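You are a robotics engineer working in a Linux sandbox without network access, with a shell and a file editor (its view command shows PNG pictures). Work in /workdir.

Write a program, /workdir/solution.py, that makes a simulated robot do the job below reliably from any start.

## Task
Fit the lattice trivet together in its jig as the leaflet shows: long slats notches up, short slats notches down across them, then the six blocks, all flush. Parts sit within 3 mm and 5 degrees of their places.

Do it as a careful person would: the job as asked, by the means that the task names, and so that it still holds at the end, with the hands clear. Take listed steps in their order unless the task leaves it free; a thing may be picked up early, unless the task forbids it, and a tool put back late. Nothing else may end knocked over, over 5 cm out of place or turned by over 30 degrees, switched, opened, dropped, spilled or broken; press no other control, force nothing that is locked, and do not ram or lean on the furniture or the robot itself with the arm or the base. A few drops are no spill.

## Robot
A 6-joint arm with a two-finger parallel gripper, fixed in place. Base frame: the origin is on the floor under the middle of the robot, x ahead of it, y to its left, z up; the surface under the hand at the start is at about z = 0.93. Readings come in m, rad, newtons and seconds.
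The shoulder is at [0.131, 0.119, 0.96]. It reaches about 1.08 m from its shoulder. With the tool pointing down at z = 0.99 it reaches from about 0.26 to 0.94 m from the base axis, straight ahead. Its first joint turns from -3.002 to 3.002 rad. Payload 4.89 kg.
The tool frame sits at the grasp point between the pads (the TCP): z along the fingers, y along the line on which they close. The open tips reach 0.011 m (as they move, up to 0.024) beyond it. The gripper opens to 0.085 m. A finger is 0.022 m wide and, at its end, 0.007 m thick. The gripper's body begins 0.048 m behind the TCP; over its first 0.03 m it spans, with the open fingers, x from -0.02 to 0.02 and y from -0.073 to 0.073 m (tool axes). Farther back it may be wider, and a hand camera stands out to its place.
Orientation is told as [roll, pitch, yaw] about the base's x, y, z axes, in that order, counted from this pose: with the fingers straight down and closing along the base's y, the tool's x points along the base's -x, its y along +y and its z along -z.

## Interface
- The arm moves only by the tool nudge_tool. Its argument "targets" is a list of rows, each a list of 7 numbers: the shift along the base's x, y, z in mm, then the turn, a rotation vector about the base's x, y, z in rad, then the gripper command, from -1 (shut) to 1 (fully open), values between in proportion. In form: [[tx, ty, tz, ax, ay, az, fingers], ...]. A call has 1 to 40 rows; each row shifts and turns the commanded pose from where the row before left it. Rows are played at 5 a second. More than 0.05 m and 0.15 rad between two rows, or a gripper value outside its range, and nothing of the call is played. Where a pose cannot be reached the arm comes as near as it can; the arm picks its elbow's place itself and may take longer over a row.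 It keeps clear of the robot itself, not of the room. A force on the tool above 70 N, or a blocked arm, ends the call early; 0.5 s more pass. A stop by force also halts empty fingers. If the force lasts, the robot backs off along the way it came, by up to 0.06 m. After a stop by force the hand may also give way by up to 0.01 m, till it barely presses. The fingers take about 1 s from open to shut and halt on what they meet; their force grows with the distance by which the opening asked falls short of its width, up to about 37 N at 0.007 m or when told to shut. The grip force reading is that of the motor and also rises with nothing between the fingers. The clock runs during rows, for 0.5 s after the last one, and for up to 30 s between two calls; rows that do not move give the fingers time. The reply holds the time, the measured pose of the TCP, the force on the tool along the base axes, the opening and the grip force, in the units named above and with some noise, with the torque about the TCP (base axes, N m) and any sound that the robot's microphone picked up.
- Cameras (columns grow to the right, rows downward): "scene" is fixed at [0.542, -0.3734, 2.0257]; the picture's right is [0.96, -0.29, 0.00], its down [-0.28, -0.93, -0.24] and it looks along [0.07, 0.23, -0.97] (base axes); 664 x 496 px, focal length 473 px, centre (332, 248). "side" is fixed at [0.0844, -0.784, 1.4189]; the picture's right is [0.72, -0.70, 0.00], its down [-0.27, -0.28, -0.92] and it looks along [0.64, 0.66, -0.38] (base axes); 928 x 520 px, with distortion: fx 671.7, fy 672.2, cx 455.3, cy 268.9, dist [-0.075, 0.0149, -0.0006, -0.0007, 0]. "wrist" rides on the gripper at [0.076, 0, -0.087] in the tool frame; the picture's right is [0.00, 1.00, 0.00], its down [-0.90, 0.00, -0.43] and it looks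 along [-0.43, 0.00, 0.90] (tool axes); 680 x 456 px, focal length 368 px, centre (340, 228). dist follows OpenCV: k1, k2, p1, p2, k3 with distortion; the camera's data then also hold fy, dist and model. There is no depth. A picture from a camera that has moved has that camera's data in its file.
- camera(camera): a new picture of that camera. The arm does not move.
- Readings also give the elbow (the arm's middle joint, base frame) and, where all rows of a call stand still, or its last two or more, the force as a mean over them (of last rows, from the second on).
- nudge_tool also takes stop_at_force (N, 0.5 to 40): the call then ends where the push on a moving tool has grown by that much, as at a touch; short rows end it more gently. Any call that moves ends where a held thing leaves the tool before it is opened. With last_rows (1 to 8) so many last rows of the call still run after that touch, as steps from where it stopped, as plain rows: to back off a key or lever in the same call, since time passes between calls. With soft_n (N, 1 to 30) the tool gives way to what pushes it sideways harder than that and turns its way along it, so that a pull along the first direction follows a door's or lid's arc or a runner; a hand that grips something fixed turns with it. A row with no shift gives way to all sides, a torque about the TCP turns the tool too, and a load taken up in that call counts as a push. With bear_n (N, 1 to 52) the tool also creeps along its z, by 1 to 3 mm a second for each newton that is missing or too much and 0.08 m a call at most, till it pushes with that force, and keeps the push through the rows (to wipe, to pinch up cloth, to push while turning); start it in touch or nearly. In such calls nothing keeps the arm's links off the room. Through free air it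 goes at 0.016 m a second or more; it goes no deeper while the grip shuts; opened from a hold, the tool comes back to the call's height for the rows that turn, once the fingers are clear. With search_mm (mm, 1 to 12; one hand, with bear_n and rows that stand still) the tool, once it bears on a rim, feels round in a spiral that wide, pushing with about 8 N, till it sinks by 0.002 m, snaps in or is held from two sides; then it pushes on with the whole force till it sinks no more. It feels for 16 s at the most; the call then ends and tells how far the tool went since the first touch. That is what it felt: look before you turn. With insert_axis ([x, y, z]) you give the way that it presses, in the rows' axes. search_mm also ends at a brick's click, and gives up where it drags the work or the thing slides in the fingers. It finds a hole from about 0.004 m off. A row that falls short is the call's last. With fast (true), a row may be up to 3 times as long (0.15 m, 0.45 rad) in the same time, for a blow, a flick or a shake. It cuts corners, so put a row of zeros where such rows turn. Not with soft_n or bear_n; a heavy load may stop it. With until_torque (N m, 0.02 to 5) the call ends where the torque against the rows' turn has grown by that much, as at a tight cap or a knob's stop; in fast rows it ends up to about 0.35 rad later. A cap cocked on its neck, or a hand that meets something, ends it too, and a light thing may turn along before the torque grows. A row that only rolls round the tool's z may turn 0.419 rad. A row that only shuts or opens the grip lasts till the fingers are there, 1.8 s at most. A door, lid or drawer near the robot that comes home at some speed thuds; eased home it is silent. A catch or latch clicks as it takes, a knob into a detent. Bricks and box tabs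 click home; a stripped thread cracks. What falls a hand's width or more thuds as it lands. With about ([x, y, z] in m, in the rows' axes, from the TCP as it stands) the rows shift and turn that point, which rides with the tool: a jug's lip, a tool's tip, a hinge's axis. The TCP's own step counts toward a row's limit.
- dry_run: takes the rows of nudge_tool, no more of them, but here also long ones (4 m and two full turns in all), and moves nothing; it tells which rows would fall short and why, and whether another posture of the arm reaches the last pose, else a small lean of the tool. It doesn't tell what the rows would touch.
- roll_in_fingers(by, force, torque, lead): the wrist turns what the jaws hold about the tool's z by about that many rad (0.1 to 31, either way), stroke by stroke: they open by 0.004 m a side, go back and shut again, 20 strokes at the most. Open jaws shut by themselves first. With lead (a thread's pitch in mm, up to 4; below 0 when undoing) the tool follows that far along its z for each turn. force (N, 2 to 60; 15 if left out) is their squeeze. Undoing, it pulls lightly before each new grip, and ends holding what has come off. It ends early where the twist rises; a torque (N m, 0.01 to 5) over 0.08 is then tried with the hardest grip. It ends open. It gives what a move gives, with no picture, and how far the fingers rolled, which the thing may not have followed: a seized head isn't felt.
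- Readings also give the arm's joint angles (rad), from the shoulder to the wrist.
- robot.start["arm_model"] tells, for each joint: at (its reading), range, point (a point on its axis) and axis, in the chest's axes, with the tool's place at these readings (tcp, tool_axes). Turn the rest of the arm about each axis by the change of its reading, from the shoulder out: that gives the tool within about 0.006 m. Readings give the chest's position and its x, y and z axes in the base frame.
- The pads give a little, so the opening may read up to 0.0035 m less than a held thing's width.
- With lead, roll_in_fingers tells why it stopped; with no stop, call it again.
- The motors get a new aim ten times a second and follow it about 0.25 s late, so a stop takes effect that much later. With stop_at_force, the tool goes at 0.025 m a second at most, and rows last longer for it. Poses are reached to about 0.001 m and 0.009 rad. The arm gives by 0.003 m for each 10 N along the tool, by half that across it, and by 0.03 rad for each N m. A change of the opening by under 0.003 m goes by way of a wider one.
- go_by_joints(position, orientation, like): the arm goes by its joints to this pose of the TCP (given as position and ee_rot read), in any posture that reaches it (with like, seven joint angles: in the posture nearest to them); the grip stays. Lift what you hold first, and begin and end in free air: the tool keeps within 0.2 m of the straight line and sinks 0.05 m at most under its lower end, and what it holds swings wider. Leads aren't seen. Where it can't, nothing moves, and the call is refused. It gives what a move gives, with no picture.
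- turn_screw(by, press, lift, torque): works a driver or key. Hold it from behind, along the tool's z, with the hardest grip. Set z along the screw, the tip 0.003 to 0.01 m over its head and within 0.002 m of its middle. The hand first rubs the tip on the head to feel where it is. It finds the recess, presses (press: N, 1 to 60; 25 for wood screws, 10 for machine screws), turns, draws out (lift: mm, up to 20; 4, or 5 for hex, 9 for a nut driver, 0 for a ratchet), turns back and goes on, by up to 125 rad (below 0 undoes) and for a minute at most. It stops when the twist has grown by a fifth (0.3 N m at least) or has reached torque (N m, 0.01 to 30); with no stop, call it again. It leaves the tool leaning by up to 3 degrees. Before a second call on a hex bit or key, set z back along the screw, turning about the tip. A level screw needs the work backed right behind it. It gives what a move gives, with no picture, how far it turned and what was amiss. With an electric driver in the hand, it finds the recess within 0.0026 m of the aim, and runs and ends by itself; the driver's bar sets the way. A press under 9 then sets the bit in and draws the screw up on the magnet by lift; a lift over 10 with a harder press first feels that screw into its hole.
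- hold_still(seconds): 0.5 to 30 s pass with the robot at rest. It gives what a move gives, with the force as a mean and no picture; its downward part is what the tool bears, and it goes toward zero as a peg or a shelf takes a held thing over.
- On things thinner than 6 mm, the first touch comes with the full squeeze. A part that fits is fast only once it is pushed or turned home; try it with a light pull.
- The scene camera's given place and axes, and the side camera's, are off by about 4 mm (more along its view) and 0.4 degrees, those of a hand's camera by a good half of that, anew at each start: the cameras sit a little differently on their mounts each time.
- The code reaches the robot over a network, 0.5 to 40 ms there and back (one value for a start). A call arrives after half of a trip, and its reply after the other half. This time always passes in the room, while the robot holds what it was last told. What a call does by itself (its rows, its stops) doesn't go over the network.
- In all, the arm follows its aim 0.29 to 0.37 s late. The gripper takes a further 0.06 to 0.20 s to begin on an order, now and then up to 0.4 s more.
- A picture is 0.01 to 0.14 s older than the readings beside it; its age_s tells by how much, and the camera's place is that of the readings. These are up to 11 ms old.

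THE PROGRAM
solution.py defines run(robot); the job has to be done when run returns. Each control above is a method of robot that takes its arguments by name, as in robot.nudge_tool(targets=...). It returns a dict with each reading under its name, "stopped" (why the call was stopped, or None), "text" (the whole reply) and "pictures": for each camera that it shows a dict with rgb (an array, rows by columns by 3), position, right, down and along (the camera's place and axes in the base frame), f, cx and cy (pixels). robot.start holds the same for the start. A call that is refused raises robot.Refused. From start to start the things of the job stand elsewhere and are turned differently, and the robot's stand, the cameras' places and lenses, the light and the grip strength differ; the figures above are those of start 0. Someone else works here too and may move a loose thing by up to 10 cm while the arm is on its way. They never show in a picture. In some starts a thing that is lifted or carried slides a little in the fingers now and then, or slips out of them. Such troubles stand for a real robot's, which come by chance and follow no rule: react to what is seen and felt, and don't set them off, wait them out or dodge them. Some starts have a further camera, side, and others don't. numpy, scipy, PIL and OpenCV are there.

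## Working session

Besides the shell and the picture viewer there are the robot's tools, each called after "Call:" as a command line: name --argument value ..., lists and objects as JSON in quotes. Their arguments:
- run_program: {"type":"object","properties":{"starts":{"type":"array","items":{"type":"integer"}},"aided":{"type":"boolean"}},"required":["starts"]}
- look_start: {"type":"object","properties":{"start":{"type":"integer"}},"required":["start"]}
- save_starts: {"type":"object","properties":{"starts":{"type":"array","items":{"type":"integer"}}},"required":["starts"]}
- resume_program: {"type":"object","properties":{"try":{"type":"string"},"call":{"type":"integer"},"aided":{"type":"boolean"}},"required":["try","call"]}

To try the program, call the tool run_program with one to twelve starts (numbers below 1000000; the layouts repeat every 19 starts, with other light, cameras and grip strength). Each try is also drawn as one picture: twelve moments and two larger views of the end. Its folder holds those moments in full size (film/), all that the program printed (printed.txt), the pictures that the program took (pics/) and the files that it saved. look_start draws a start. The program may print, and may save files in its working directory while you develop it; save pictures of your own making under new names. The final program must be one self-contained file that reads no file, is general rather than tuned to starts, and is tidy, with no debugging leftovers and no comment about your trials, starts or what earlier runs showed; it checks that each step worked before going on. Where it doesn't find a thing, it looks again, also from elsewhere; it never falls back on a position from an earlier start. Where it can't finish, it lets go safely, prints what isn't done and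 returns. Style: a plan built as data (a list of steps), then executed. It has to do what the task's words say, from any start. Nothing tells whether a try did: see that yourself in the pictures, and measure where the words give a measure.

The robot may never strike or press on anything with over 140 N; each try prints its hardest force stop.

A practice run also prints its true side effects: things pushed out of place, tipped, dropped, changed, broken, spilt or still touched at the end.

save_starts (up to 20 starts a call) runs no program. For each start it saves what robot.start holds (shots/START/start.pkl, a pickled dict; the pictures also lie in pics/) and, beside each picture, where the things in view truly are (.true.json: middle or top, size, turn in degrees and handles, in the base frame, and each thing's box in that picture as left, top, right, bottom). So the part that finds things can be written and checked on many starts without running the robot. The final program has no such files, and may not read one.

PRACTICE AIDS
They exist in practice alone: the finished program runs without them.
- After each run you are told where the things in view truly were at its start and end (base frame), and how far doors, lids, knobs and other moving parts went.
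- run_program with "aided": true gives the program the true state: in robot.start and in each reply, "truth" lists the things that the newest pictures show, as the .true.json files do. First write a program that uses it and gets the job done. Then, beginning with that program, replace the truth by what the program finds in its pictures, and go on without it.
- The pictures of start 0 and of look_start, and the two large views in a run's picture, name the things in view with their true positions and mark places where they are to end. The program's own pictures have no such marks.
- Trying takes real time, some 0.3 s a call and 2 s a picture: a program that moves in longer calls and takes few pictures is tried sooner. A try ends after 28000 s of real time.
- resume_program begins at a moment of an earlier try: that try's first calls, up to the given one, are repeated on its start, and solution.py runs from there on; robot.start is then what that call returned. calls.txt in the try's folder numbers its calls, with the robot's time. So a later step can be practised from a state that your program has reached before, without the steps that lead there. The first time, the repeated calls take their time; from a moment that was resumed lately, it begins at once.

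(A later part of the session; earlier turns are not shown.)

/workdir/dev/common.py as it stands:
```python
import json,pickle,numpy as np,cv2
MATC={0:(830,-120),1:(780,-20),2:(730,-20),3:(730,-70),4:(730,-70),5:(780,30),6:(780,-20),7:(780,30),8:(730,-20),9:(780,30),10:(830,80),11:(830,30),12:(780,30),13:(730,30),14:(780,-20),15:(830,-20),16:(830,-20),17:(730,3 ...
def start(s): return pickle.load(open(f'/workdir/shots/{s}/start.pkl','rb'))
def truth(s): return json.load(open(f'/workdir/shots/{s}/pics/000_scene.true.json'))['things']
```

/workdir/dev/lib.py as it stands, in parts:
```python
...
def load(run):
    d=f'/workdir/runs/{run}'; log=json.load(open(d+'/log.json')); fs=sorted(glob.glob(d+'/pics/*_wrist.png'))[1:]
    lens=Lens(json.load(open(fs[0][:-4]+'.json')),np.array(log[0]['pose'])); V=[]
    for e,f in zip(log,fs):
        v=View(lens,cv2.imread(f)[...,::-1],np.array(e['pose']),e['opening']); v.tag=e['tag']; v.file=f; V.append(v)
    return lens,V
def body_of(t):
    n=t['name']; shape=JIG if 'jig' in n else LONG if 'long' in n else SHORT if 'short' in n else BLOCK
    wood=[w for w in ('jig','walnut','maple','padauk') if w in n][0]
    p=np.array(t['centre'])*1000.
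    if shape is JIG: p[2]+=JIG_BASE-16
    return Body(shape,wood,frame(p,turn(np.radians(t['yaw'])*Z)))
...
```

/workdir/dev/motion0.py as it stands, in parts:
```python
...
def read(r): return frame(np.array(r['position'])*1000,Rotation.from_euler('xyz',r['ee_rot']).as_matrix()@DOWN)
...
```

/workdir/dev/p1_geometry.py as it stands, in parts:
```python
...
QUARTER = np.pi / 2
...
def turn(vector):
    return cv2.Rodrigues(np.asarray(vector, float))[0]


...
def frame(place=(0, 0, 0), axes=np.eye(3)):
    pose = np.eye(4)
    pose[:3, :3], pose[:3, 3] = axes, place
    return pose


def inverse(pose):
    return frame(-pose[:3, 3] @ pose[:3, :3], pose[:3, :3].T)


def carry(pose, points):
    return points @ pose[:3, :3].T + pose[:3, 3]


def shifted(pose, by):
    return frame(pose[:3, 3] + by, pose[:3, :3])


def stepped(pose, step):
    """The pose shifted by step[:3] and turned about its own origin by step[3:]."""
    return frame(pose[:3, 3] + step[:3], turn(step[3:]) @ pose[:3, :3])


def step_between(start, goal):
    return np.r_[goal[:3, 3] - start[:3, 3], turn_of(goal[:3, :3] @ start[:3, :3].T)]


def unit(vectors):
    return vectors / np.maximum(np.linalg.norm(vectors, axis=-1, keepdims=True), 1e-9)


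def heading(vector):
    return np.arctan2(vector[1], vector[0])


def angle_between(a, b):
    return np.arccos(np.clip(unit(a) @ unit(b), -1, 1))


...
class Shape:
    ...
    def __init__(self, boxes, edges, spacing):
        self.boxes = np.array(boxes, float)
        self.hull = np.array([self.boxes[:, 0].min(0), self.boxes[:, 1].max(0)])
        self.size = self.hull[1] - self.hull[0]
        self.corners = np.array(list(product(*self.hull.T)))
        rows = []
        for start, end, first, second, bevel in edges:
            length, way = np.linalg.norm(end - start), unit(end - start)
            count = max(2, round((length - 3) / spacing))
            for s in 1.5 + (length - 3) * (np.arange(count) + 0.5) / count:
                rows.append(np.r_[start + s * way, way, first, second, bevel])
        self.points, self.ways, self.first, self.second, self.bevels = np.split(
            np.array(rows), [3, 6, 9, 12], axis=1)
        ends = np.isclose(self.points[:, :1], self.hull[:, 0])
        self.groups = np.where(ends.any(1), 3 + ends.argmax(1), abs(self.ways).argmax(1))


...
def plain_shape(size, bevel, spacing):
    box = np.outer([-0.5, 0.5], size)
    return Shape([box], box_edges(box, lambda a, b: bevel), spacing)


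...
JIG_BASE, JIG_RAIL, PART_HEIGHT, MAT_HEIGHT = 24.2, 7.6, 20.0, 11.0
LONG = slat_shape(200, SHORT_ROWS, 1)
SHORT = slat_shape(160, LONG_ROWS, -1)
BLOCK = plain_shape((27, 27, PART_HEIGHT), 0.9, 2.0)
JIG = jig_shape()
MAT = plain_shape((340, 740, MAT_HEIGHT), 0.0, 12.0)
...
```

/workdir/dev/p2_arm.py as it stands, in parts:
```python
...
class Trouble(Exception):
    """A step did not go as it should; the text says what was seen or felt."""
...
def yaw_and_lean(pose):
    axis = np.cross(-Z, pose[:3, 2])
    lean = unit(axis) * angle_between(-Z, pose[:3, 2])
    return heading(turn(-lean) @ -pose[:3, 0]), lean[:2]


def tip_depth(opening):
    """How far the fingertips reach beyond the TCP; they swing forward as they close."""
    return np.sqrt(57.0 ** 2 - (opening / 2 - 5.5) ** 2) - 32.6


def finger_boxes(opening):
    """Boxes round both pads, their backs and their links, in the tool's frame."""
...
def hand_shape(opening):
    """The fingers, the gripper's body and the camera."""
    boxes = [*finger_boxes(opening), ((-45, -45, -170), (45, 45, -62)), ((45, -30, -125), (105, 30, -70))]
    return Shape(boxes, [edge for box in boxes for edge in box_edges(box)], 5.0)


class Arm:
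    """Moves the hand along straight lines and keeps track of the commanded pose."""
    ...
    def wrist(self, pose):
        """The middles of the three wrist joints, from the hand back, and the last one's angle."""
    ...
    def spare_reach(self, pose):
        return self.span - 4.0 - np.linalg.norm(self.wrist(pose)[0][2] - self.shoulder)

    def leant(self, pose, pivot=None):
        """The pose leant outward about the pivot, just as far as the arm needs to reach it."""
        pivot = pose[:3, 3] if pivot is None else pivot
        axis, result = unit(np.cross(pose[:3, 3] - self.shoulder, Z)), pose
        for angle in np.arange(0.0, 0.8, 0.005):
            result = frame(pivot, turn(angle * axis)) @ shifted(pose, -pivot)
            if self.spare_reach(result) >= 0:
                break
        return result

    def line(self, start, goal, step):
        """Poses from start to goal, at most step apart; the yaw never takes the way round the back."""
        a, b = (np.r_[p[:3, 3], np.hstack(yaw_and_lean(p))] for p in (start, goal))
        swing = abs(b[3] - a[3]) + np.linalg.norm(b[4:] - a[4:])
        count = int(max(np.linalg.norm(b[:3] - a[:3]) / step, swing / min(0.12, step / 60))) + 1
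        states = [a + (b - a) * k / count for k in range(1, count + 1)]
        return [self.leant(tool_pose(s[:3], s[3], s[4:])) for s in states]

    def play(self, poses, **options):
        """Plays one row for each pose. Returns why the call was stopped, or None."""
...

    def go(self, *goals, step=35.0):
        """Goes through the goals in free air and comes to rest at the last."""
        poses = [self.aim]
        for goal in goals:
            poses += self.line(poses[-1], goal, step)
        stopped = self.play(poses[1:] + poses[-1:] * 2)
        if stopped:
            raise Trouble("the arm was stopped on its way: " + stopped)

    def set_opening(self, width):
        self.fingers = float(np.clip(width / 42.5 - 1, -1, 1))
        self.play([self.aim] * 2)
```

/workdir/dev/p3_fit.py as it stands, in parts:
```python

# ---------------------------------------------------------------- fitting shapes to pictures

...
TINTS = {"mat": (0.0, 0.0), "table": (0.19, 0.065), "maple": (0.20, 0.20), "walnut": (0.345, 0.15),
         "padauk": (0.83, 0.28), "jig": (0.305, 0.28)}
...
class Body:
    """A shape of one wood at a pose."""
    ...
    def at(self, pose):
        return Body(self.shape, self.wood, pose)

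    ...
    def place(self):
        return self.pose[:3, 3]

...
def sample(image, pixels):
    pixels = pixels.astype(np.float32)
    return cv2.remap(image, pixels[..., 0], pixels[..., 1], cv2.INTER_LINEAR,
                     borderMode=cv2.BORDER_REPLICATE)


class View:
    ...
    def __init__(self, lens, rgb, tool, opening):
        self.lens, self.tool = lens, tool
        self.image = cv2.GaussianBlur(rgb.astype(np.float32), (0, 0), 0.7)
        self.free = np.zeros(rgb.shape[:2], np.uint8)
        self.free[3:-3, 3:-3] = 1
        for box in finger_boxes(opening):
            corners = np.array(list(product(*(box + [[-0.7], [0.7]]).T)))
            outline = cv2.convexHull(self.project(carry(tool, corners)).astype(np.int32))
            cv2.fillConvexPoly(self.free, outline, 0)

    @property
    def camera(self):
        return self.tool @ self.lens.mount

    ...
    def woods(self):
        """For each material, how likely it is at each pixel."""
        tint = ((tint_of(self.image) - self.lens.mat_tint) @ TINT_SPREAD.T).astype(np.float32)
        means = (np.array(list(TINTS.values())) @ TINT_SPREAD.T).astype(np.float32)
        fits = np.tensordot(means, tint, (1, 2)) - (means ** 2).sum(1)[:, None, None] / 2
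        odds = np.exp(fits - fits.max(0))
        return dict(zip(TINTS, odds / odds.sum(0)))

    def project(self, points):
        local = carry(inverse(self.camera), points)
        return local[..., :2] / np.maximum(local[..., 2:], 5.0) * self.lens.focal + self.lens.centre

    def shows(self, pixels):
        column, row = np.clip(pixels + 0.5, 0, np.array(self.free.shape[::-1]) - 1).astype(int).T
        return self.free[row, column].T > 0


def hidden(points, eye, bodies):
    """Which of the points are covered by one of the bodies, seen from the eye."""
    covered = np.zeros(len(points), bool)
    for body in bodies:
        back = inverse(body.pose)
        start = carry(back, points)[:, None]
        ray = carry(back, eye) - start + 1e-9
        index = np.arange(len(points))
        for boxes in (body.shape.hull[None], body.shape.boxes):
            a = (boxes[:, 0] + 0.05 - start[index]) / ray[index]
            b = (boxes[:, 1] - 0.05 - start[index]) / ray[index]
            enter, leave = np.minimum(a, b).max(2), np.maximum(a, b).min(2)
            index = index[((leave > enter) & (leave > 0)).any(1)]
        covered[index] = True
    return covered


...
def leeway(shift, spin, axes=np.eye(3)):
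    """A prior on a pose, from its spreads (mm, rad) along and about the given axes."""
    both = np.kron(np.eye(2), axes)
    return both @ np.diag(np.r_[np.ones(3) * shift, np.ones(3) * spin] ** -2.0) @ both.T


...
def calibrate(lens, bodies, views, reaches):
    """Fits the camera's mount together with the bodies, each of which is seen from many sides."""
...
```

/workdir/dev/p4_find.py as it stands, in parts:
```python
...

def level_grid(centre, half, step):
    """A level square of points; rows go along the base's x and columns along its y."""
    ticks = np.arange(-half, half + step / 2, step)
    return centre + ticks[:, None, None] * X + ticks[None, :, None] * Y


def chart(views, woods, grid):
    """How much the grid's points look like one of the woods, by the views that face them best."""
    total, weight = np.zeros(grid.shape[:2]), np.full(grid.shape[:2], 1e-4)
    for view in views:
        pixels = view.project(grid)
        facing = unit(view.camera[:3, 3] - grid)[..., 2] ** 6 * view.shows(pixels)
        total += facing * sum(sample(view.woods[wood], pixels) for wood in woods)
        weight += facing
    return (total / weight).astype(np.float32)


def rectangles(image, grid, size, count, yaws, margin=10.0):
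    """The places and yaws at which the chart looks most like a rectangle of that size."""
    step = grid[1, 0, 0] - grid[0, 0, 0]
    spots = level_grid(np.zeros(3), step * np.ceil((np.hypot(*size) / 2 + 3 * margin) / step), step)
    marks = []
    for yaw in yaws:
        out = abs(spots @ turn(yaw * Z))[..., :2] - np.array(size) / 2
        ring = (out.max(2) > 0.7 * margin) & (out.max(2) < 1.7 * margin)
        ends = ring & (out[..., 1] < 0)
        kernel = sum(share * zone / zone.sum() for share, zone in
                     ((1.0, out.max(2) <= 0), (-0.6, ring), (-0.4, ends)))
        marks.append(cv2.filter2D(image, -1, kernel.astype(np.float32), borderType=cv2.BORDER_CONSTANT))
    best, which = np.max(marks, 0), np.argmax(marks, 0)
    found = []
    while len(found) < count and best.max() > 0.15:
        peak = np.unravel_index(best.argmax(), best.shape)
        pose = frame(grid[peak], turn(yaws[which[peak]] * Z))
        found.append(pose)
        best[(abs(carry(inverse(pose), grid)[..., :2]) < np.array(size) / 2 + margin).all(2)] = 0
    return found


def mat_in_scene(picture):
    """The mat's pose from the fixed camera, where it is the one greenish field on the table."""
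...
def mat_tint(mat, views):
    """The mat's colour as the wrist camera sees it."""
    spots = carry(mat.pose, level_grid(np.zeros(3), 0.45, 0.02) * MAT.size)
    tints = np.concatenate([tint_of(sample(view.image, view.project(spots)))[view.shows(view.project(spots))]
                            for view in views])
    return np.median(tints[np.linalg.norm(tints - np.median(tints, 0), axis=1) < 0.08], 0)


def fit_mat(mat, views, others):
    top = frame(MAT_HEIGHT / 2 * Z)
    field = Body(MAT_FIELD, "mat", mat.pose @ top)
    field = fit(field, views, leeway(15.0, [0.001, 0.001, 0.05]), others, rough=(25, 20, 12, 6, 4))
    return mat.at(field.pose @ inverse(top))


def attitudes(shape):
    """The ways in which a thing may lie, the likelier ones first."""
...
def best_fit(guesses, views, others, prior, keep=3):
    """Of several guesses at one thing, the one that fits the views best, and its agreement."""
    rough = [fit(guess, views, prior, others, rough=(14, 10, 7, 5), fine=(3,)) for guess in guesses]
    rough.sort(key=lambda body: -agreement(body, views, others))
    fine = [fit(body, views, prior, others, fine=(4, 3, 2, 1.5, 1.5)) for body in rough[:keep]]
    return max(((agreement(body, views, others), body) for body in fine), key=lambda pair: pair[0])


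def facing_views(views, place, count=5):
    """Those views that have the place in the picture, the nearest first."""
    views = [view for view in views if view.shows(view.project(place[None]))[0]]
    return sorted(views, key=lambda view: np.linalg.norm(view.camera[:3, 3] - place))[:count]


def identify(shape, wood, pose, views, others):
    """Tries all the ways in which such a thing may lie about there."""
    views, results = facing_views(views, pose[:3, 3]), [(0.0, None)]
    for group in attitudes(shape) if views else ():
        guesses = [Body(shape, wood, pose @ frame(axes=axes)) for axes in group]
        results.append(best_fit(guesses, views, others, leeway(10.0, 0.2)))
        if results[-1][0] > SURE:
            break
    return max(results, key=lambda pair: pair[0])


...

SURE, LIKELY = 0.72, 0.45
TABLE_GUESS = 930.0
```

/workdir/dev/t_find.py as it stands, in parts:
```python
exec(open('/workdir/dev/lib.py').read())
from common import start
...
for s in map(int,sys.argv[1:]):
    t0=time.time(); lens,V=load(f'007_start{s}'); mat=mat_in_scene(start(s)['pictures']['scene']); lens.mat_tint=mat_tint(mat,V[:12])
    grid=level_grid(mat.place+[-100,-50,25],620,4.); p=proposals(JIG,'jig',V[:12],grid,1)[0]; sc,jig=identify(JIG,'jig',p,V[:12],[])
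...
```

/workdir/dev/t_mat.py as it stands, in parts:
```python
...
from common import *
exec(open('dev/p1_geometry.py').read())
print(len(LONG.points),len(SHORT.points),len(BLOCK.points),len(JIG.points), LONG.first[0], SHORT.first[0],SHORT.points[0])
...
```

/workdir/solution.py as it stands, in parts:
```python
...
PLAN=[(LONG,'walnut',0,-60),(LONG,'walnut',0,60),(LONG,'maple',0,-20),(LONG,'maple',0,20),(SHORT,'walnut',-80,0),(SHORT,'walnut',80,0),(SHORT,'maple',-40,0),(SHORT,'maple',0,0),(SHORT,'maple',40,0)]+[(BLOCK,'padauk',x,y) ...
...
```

```bash
cd /workdir
cat > dev/build.sh <<'EOF'
#!/bin/sh
cd /workdir; cat dev/p[0-9]*.py > solution.py
for x in "$@"; do cat dev/x_$x.py >> solution.py; done
python3 -m py_compile solution.py && wc -l solution.py
EOF
chmod +x dev/build.sh
python3 - <<'EOF'
s=open('dev/p1_geometry.py').read()
s=s.replace('''        ends = np.isclose''','''        self.probes = np.vstack([self.points] + [list(product(*box.T)) for box in self.boxes])
        ends = np.isclose''')
s+='TABLE = plain_shape((2000, 2000, 40), 0.0, 1000.0)\n'
open('dev/p1_geometry.py','w').write(s)
s=open('dev/p2_arm.py').read()
s=s.replace("((45, -30, -125), (105, 30, -70))","((45, -30, -125), (100, 30, -76))")
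a=s.index("    def leant("); b=s.index("    def line(")
s=s[:a]+'''    def leant(self, pose, pivot=None, axis=None):
        """The pose leant outward about the pivot, just as far as the arm needs to reach it."""
        pivot = pose[:3, 3] if pivot is None else pivot
        outward = unit(np.cross(pose[:3, 3] - self.shoulder, Z))
        axis = outward if axis is None or abs(axis @ outward) < 0.5 else axis * np.sign(axis @ outward)
        for angle in np.arange(0.0, 0.8, 0.005):
            result = frame(pivot, turn(angle * axis)) @ shifted(pose, -pivot)
            if self.spare_reach(result) >= 0:
                break
        return result

'''+s[b:]
a=s.index("    def set_opening(")
s=s[:a]+'''    def settle(self, goal, lever=15.0):
        """Goes slowly to a goal close by and corrects what the readings show to be left."""
        self.go(goal, step=3.0)
        for _ in range(5):
            error = step_between(self.pose, goal)
            if np.hypot(*error[:2]) < 0.55 and abs(error[2]) < 1.2 and abs(error[5]) * lever < 0.45:
                break
            self.check(self.play([stepped(self.aim, 0.7 * error)] * 4))

    def feel(self, shift, force, step=1.2):
        """Moves slowly by the shift, or until it meets that force. Returns whether it met it."""
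        count = int(np.linalg.norm(shift) / step) + 1
        poses = [shifted(self.aim, shift * min(k / count, 1)) for k in range(1, count + 3)]
        return self.play(poses, stop_at_force=force) is not None

    def set_opening(self, width):
        self.fingers = float(np.clip(width / 42.5 - 1, -1, 1))
        self.play([self.aim] * 3)
'''
s=s.replace('''        stopped = self.play(poses[1:] + poses[-1:] * 2)
        if stopped:
            raise Trouble("the arm was stopped on its way: " + stopped)
''','''        self.check(self.play(poses[1:] + poses[-1:] * 2))
''').replace('''    def go(self''','''    @staticmethod
    def check(stopped):
        if stopped:
            raise Trouble("the arm was stopped on its way: " + stopped)

    def go(self''')
open('dev/p2_arm.py','w').write(s)
s=open('dev/p4_find.py').read()
s=s.replace("\n\nSURE, LIKELY = 0.72, 0.45\nTABLE_GUESS = 930.0\n","")
s=s.replace("def level_grid(","SURE, LIKELY = 0.72, 0.45       # agreements: no need to try further; good enough to act on\nTABLE_GUESS = 930.0\n\n\ndef level_grid(")
a=s.index("def chart("); b=s.index("def rectangles(")
s=s[:a]+'''def chart(views, woods, grid, known=()):
    """How much the grid's points look like one of the woods, by the views that face them best.

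    Pixels that a known body of such a wood accounts for are left out.
    """
    total, weight = np.zeros(grid.shape[:2]), np.full(grid.shape[:2], 1e-4)
    for view in views:
        image, pixels = sum(view.woods[wood] for wood in woods), view.project(grid)
        for body in known:
            if body.wood in woods:
                view.blank(image, body.shape.boxes, body.pose)
        facing = unit(view.camera[:3, 3] - grid)[..., 2] ** 6 * view.shows(pixels)
        total += facing * sample(image, pixels)
        weight += facing
    return (total / weight).astype(np.float32)


'''+s[b:]
a=s.index("def identify(")
s=s[:a]+'''def identify(body, views, others):
    """Tries the body as it is, then all other ways in which it may lie about there."""
    views, best = facing_views(views, body.place), (0.0, body)
    level = frame(body.place, turn(heading(body.pose[:3, 0]) * Z))
    groups = [[body.at(level @ frame(axes=axes)) for axes in group] for group in attitudes(body.shape)]
    groups[0].append(body)
    for guesses in groups:
        if views and best[0] < SURE:
            best = max(best, best_fit(guesses, views, others, leeway(10.0, 0.2)), key=lambda pair: pair[0])
    return best


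def coincide(body, other):
    """Whether a good share of the body lies within the other."""
    points = carry(inverse(other.pose) @ body.pose, body.shape.points)
    return ((points > other.shape.hull[0] - 1) & (points < other.shape.hull[1] + 1)).all(1).mean() > 0.3


def search(shape, wood, count, views, grids, known):
    """Up to count things of one kind that lie about the grids and are none of the known ones."""
    found = []
    yaws = np.array([0.0, QUARTER]) if shape is BLOCK else np.radians(np.arange(0, 180, 4))
    for grid in grids:
        if len(found) < count:
            image = chart(views, list(TINTS)[2:] if shape is JIG else [wood], grid, known + found)
            for pose in rectangles(image, grid, shape.size[:2], count + 3, yaws):
                if len(found) < count:
                    mark, body = identify(Body(shape, wood, pose), views, known + found)
                    if mark > LIKELY and not any(coincide(body, other) for other in known + found):
                        found.append(body)
    return found
'''
open('dev/p4_find.py','w').write(s)
s=open('dev/p3_fit.py').read()
s=s.replace('''        for box in finger_boxes(opening):
            corners = np.array(list(product(*(box + [[-0.7], [0.7]]).T)))
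            outline = cv2.convexHull(self.project(carry(tool, corners)).astype(np.int32))
            cv2.fillConvexPoly(self.free, outline, 0)
''','''        self.blank(self.free, finger_boxes(opening), tool)
''')
s=s.replace('''    def shows(''','''    def blank(self, image, boxes, pose):
        """Clears the image where the boxes at that pose appear."""
        for box in boxes:
            corners = carry(pose, np.array(list(product(*(box + [[-0.7], [0.7]]).T))))
            cv2.fillConvexPoly(image, cv2.convexHull(self.project(corners).round().astype(np.int32)), 0)

    def shows(''')
s=s.replace('''    covered = np.zeros(len(points), bool)
    for body in bodies:
        back = inverse(body.pose)
''','''    covered = np.zeros(len(points), bool)
    for body in bodies:
        back = inverse(body.pose)
''')
open('dev/p3_fit.py','w').write(s)
EOF
cat > dev/p5_plan.py <<'EOF'


# ---------------------------------------------------------------- planning grips

Grip = namedtuple("Grip", "pose width")         # the tool in the part's frame; the width between the pads
Take = namedtuple("Take", "part grip tool opening")


def gap(a, b, far=60.0):
    """The distance between two bodies, up to far; 0 where they overlap."""
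    for one, other in ((a, b), (b, a)):
        points = carry(inverse(other.pose) @ one.pose, one.shape.probes)
        low, high = other.shape.hull
        points = points[((points > low - far) & (points < high + far)).all(1), None]
        out = np.maximum(other.shape.boxes[:, 0] - points, points - other.shape.boxes[:, 1]).clip(0)
        far = np.linalg.norm(out, axis=2).min(initial=far)
    return far


def clear(body, obstacles, margin):
    return all(gap(body, other, margin) >= margin for other in obstacles)


def hand_at(tool, opening):
    return Body(hand_shape(round(opening)), None, tool)


def squared_up(axes, limit=np.pi):
    """The axes turned so that the steepest stands upright, if that takes less than the limit."""
    steepest = abs(axes[2]).argmax()
    up = axes[:, steepest] * np.sign(axes[2, steepest])
    angle = angle_between(up, Z)
    return turn(unit(np.cross(up, Z)) * angle) @ axes if angle < limit else axes


def tidied(part):
    """The part with a tilt within the error of the fit taken out, and a block's top named so."""
    axes = part.pose[:3, :3]
    if part.shape is BLOCK:
        axes = squared_up(axes if axes[2, 2] > 0 else axes @ turn(np.pi * X), 0.12)
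    return part.at(frame(part.place, squared_up(axes, 0.025)))


def grip_at(shape, tip, approach, closing):
    """The grip whose fingertips come along approach up to the point tip of the part."""
    width = abs(closing) @ shape.size
    axes = np.array([np.cross(closing, approach), closing, approach]).T
    return Grip(frame(tip - tip_depth(width) * approach, axes), width)


def seating_grips(shape):
    """The grips, each with its cost, with which a part can go straight into the jig."""
    closings = (Y, -Y, X, -X) if shape is BLOCK else (Y, -Y)
    spots = {LONG: (20, -20, 60, -60), SHORT: (0, 40, -40), BLOCK: (0,)}[shape]
    depths = (13, 10, 7) if shape is LONG else (10, 7)
    return [(0.5 * i + 0.6 * k, grip_at(shape, spot * np.cross(Z, closing) + (10 - depth) * Z, -Z, closing))
            for closing in closings for i, spot in enumerate(spots) for k, depth in enumerate(depths)]


def shifting_grips(shape):
    """All grips, each with its cost, with which a part can be moved or turned over."""
    grips = []
    end = shape.size[0] / 2 - 12
    spots = (0,) if shape is BLOCK else (0, 20, -20, 40, -40, 60, -60, end, -end)
    for closing in np.vstack([np.eye(3), -np.eye(3)])[abs(np.tile(shape.size, 2)) < 40]:
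        for angle, spot, depth in product(np.radians(np.arange(0, 360, 7.5)), spots, (4, 1, -2, -4)):
            approach = turn(angle * closing) @ np.roll(closing, 1)
            cost = abs(spot) / 200 + (4 - depth) / 12
            grips.append((cost, grip_at(shape, spot * X + depth * approach, approach, closing)))
    return grips


def symmetries(shape):
    return [frame(axes=turn(k * QUARTER * Z)) for k in range(0, 4, 1 if shape is BLOCK else 2)]


class Bench:
    """What lies where on the table, and how the hand can get at it."""

    def __init__(self, arm):
        self.arm, self.mat, self.jig = arm, None, None
        self.loose, self.seated = [], {}

    @property
    def things(self):
        return [self.jig] * (self.jig is not None) + list(self.seated.values()) + self.loose

    @property
    def grounds(self):
        below = frame(-(MAT_HEIGHT + TABLE.size[2]) / 2 * Z)
        return [self.mat, Body(TABLE, "table", self.mat.pose @ below)]

    def besides(self, part):
        return [thing for thing in self.things if thing is not part]

    def awkwardness(self, tool):
        """A cost for the tool's pose: least with the fingers down and the camera toward the robot."""
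        return 2 * angle_between(tool[:3, 2], -Z) ** 2 + 0.25 * self.arm.wrist(tool)[1] ** 2

    def workable(self, tool):
        """Whether the arm gets there, with its wrist well off the table and, when leant, over the mat."""
        joints, twist = self.arm.wrist(tool)
        over = joints - self.mat.place
        lean = angle_between(tool[:3, 2], -Z)
        inside = over[:, 0].max() < 150 and abs(over[0, 1]) < 340 and np.hypot(*joints[0, :2]) > 380
        return (self.arm.spare_reach(tool) >= 0 and abs(twist) < 2.6 and over[:, 2].min() > 110
                and abs(yaw_and_lean(tool)[0]) < 2.8 and (lean < 0.35 or inside and lean < 1.0))

    def take_with(self, part, grip, slack):
        """How to take the part with this grip, or None. The tool may lean off it by the slack."""
        exact = part.pose @ grip.pose
        tool = self.arm.leant(exact, carry(exact, tip_depth(grip.width) * Z))
        if angle_between(tool[:3, 2], exact[:3, 2]) > slack or not self.workable(tool):
            return None
        obstacles = self.grounds + self.besides(part)
        if clear(hand_at(tool, grip.width), obstacles, 1.8):
            for opening in grip.width + np.array([18, 12, 8]):
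                if all(clear(hand_at(tool @ frame(-back * Z), opening), obstacles + [part], 1.8)
                       for back in (0, 12, 25)):
                    return Take(part, grip, tool, opening)
        return None

    def seating_take(self, parts):
        """The easiest way to take one of the parts so that it can go straight into the jig."""
        options = [(cost + self.awkwardness(part.pose @ grip.pose), part, grip)
                   for part in parts if part.pose[2, 2] > 0.8 for cost, grip in seating_grips(part.shape)]
        takes = (self.take_with(part, grip, 0.09) for _, part, grip in sorted(options, key=lambda o: o[0]))
        return next(filter(None, takes), None)

    def free_spots(self, part):
        """Places on the mat and on the table before it, those with most room and in easy reach first."""
        spots = level_grid(self.mat.place - 100 * X, 300, 30.0).reshape(-1, 3)
        spots = spots[(abs(spots[:, 0] - self.mat.place[0] + 90) < 200)]
        near = np.vstack([carry(thing.pose, thing.shape.points[::5]) for thing in self.besides(part)])
        room = np.linalg.norm(spots[:, None, :2] - near[:, :2], axis=2).min(1)
        room[(abs(carry(inverse(self.jig.pose), spots)[:, :2]) < JIG.size[:2] / 2).all(1)] = 0
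        cost = (abs(np.hypot(*spots[:, :2].T) - 650) + np.linalg.norm(spots - part.place, axis=1) / 4
                - 3 * np.minimum(room, 110))
        return [spots[k] for k in cost.argsort() if room[k] > 45]

    def resting_pose(self, part, held, axes, next_grip=None):
        """A free place to set the held part down with those axes at some yaw, or None."""
        tool_in_part, others = inverse(held), self.besides(part)
        opening = abs(tool_in_part[:3, 1]) @ part.shape.size + 16
        grips = [tool_in_part] + ([] if next_grip is None else [next_grip.pose])
        for spot in self.free_spots(part)[:60]:
            poses = [frame(spot, turn(yaw * Z) @ axes) for yaw in np.radians(np.arange(0, 360, 15))]
            for pose in sorted(poses, key=lambda p: sum(self.awkwardness(p @ grip) for grip in grips)):
                on_mat = abs(carry(inverse(self.mat.pose), part.at(pose).corners)[:, :2]) - MAT.size[:2] / 2
                ground = self.grounds[0 if on_mat.max() < -12 else 1]
                body = part.at(shifted(pose, (ground.corners[:, 2].max() - part.at(pose).corners[:, 2].min()) * Z))
                if (all(self.workable(body.pose @ grip) for grip in grips)
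                        and (body.corners[:, 0] > self.mat.place[0] - 370).all()
                        and clear(body, others + [self.mat] * (ground is not self.mat), 25.0)
                        and clear(hand_at(body.pose @ tool_in_part, opening), others + [self.mat], 1.5)):
                    return body.pose
        return None

    def shifting_take(self, part):
        """How to take the part and how to set it down, so that it gets nearer to a seating grip.

        Best it ends upright. A slat that can't is stood on end, to be taken from another side.
        Failing that, the part only moves to a place with more room.
        """
        lying = squared_up(part.pose[:3, :3])
        aims = [[np.eye(3)] + [turn(np.pi * X)] * (part.shape is BLOCK)]
        if part.shape is not BLOCK and abs(lying[2, 0]) < 0.5:
            aims.append([turn(QUARTER * Y), turn(-QUARTER * Y)])
        grips = [(cost, grip) for cost, grip in shifting_grips(part.shape)
                 if (part.pose @ grip.pose)[2, 2] < -0.54]
        for group, slack in [(group, 0.05) for group in aims] + [([lying], 0.3)]:
            options = []
            for axes, (cost, grip) in product(group, grips):
                standing, set_down = abs(axes[2, 0]) > 0.5 and part.shape is not BLOCK, frame(axes=axes) @ grip.pose
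                high = carry(set_down, tip_depth(grip.width) * Z)[2] > part.shape.size[0] / 2 - 20
                if set_down[2, 2] < -0.54 and (high or not standing):
                    cost += self.awkwardness(part.pose @ grip.pose) + 2 * np.arccos(-set_down[2, 2].clip(-1)) ** 2
                    options.append((cost, axes, standing, grip))
            tries = 0
            for _, axes, standing, grip in sorted(options, key=lambda o: o[0]):
                floor = Body(TABLE, None, frame((carry(frame(axes=axes), part.shape.corners)[:, 2].min() - 20) * Z))
                take = (clear(hand_at(frame(axes=axes) @ grip.pose, grip.width), [floor], 2.0)
                        and self.take_with(part, grip, slack))
                if take:
                    up = axes[2, 0] * X
                    second = grip_at(part.shape, (part.shape.size[0] / 2 - 12) * up, -unit(up + Z),
                                     np.cross(up, Z)) if standing else None
                    if self.resting_pose(part, inverse(grip.pose), axes, second) is not None:
                        return take, axes, second
                    tries += 1
                    if tries > 3:
                        break
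        return None
EOF
cat > dev/t_plan.py <<'EOF'
exec(open('/workdir/dev/lib.py').read())
from common import start
import pickle,os
class R: pass
def world(s):
    f=f'/tmp/world{s}.pkl'
    lens,V=load(f'007_start{s}'); mat=mat_in_scene(start(s)['pictures']['scene']); lens.mat_tint=mat_tint(mat,V[:12])
    if not os.path.exists(f):
        jig=search(JIG,'jig',1,V[:12],[level_grid(mat.place+[-100,-50,25],620,4.)],[])
        if not jig: print('no jig'); jig=[body_of(truth(s)[0])]
        jig=jig[0]; calibrate(lens,[jig],V[:18],[8,6,4,3,2,1.5]); mat=fit_mat(mat,V[:12],[jig]); B=[jig]
        for shape,wood,n in ((LONG,'walnut',2),(LONG,'maple',2),(SHORT,'walnut',2),(SHORT,'maple',3),(BLOCK,'padauk',4),(BLOCK,'walnut',2)):
            B+=search(shape,wood,n,V[:18],[level_grid(mat.place+[-100,-50,11],620,3.)],B)
        pickle.dump((mat.pose,[(int(b.shape.size[0]),b.wood,b.pose) for b in B]),open(f,'wb'))
    m,B=pickle.load(open(f,'rb')); B=[Body({236:JIG,200:LONG,160:SHORT,27:BLOCK}[a],w,p) for a,w,p in B]
    r=R(); r.start=start(s); bench=Bench(Arm(r)); bench.mat=mat.at(m); bench.jig=B[0]; bench.loose=[tidied(b) for b in B[1:]]
    return bench
def show(t): 
    y,l=yaw_and_lean(t); return f'{t[:3,3].astype(int)} yaw {np.degrees(y):.0f} lean {np.degrees(l).astype(int)}'
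for s in map(int,sys.argv[1:]):
    t0=time.time(); b=world(s); print('==',s,len(b.loose),round(time.time()-t0,1))
    for part in list(b.loose):
        t=b.seating_take([part]); name=f'{int(part.shape.size[0])} {part.wood} {part.place.astype(int)} up {part.pose[2,:3]}'
        if t:
            if t.opening-t.grip.width<18 or t.grip.pose[2,3]>25: print(name,'tight',t.opening,t.grip.pose[:3,3])
            continue
        i=b.loose.index(part); print(name)
        for k in range(4):
            t0=time.time(); r=b.shifting_take(part)
            if not r: print('    NO WAY',round(time.time()-t0,1)); break
            t,axes,second=r; p=b.resting_pose(part,inverse(t.grip.pose),axes,second)
            print('    take',show(t.tool),'w',t.grip.width,t.opening,'-> up',p[2,:3],show(p@t.grip.pose),round(time.time()-t0,1))
            part=b.loose[i]=tidied(part.at(p))
            if b.seating_take([part]): break
EOF
python3 dev/t_plan.py 0 1 3 8 > /tmp/o1 2>&1 & python3 dev/t_plan.py 2 14 11 18 > /tmp/o2 2>&1; wait; cat /tmp/o1 /tmp/o2
```

```text
== 0 15 11.5
160 maple [ 838 -549  939] up [-0.   -0.05  1.  ]
    take [ 819 -559  959] yaw 40 lean [-7 -9] w 12.0 30.0 -> up [-0. -0.  1.] [ 536 -404  960] yaw -50 lean [0 0] 2.8
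27 padauk [ 906 -399  950] up [-0. -0.  1.]
    take [ 900 -400  969] yaw 9 lean [  2 -14] w 27.0 45.0 -> up [0. 0. 1.] [ 544 -117  959] yaw -30 lean [ -7 -12] 0.1
27 padauk [632 -54 943] up [0. 1. 0.]
    take [614 -53 961] yaw -3 lean [ -2 -44] w 27.0 39.0 -> up [ 0.  0. -1.] [566  55 958] yaw -15 lean [11 43] 0.1
== 1 15 10.8
200 walnut [790 235 950] up [-0. -0.  1.] tight 20.0 [-20.    0.   21.4]
27 padauk [588 108 942] up [0. 1. 0.]
    take [588 108 965] yaw 83 lean [0 0] w 20.0 38.0 -> up [0. 1. 0.] [559 279 967] yaw 23 lean [0 0] 0.3
    take [566 263 958] yaw -67 lean [48 20] w 27.0 45.0 -> up [0. 0. 1.] [545 276 959] yaw 15 lean [  9 -36] 0.1
== 3 15 12.1
27 padauk [ 739 -471  938] up [ 0. -0.  1.] tight 39.0 [ 0.    0.   23.84]
no jig
== 8 15 13.2
27 padauk [550  70 946] up [ 0.33 -0.35  0.88] tight 35.0 [ 0.    0.   23.84]
== 2 15 10.9
160 maple [ 756 -446  935] up [-0. -1. -0.]
    take [ 756 -446  958] yaw -33 lean [0 0] w 20.0 38.0 -> up [-0. -1. -0.] [ 599 -260  969] yaw -93 lean [0 0] 0.7
    take [ 603 -182  969] yaw -93 lean [-37   2] w 20.0 38.0 -> up [1. 0. 0.] [ 610 -240 1097] yaw 60 lean [-45  26] 0.3
    take [ 615 -269 1039] yaw -30 lean [22 38] w 12.0 30.0 -> up [0. 0. 1.] [ 599 -211  969] yaw -90 lean [-45   0] 0.3
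27 padauk [ 540 -326  939] up [0. 0. 1.] tight 45.0 [ 0.    0.   26.84]
== 14 15 12.0
200 maple [808 370 935] up [ 0. -1.  0.]
    take [867 374 961] yaw 4 lean [ 0 -1] w 20.0 28.0 -> up [ 0. -1.  0.] [555 333 962] yaw 64 lean [0 0] 0.8
    take [483 186 957] yaw 64 lean [ 33 -16] w 20.0 38.0 -> up [-1.  0.  0.] [ 559  258 1134] yaw -90 lean [52  0] 0.4
    take [ 577  279 1044] yaw 0 lean [ 0 52] w 12.0 30.0 -> up [0. 0. 1.] [522 267 959] yaw 60 lean [ 32 -18] 0.4
27 padauk [ 707 -402  945] up [ 0.35 -0.29  0.89]
    take [ 704 -407  964] yaw -49 lean [15 -8] w 27.0 45.0 -> up [0. 0. 1.] [ 555 -256  959] yaw -45 lean [-10 -10] 0.2
27 padauk [583 158 939] up [ 0. -0.  1.] tight 45.0 [ 0.    0.   26.84]
== 11 15 11.7
160 walnut [ 640 -233  934] up [-0. -1. -0.]
    NO WAY 1.0
27 walnut [637 262 942] up [-0.  1. -0.]
    take [620 270 960] yaw -24 lean [-18 -41] w 27.0 39.0 -> up [ 0.  0. -1.] [567 329 958] yaw -0 lean [ 0 44] 0.1
== 18 15 10.7
160 walnut [ 869 -402  936] up [-0.  1. -0.]
    NO WAY 1.7
160 maple [ 986 -284  951] up [-0. -0.  1.]
    take [ 944 -276  971] yaw -10 lean [-1 -9] w 12.0 30.0 -> up [0. 0. 1.] [ 569 -259  961] yaw -45 lean [-5 -5] 0.4
```

```bash
cd /workdir && cat > /tmp/v.py <<'EOF'
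exec(open('/workdir/dev/lib.py').read())
ims=[]
for s,key in ((11,'0.64, -0.23'),(18,'0.869, -0.40'),(14,'0.808, 0.37')):
    lens,V=load(f'007_start{s}'); print([(t['centre'],t['yaw']) for t in truth(s) if t['tilt']==90 and 'slat' in t['name']],MATC[s])
    c=np.array([t['centre'] for t in truth(s) if t['tilt']==90 and 'slat' in t['name']][0])
    ims.append(np.vstack([cv2.resize(cv2.imread(v.file),None,fx=.8,fy=.8) for v in V if json.dumps(c.tolist()) in v.tag]))
cv2.imwrite('view/a.png',np.hstack(ims))
EOF
python3 /tmp/v.py
```

```text
[([0.64, -0.233, 0.936], 92.0)] (830, 30)
[([0.869, -0.403, 0.936], 179.0)] (880, -20)
[([0.808, 0.37, 0.936], -176.0)] (780, -20)
```

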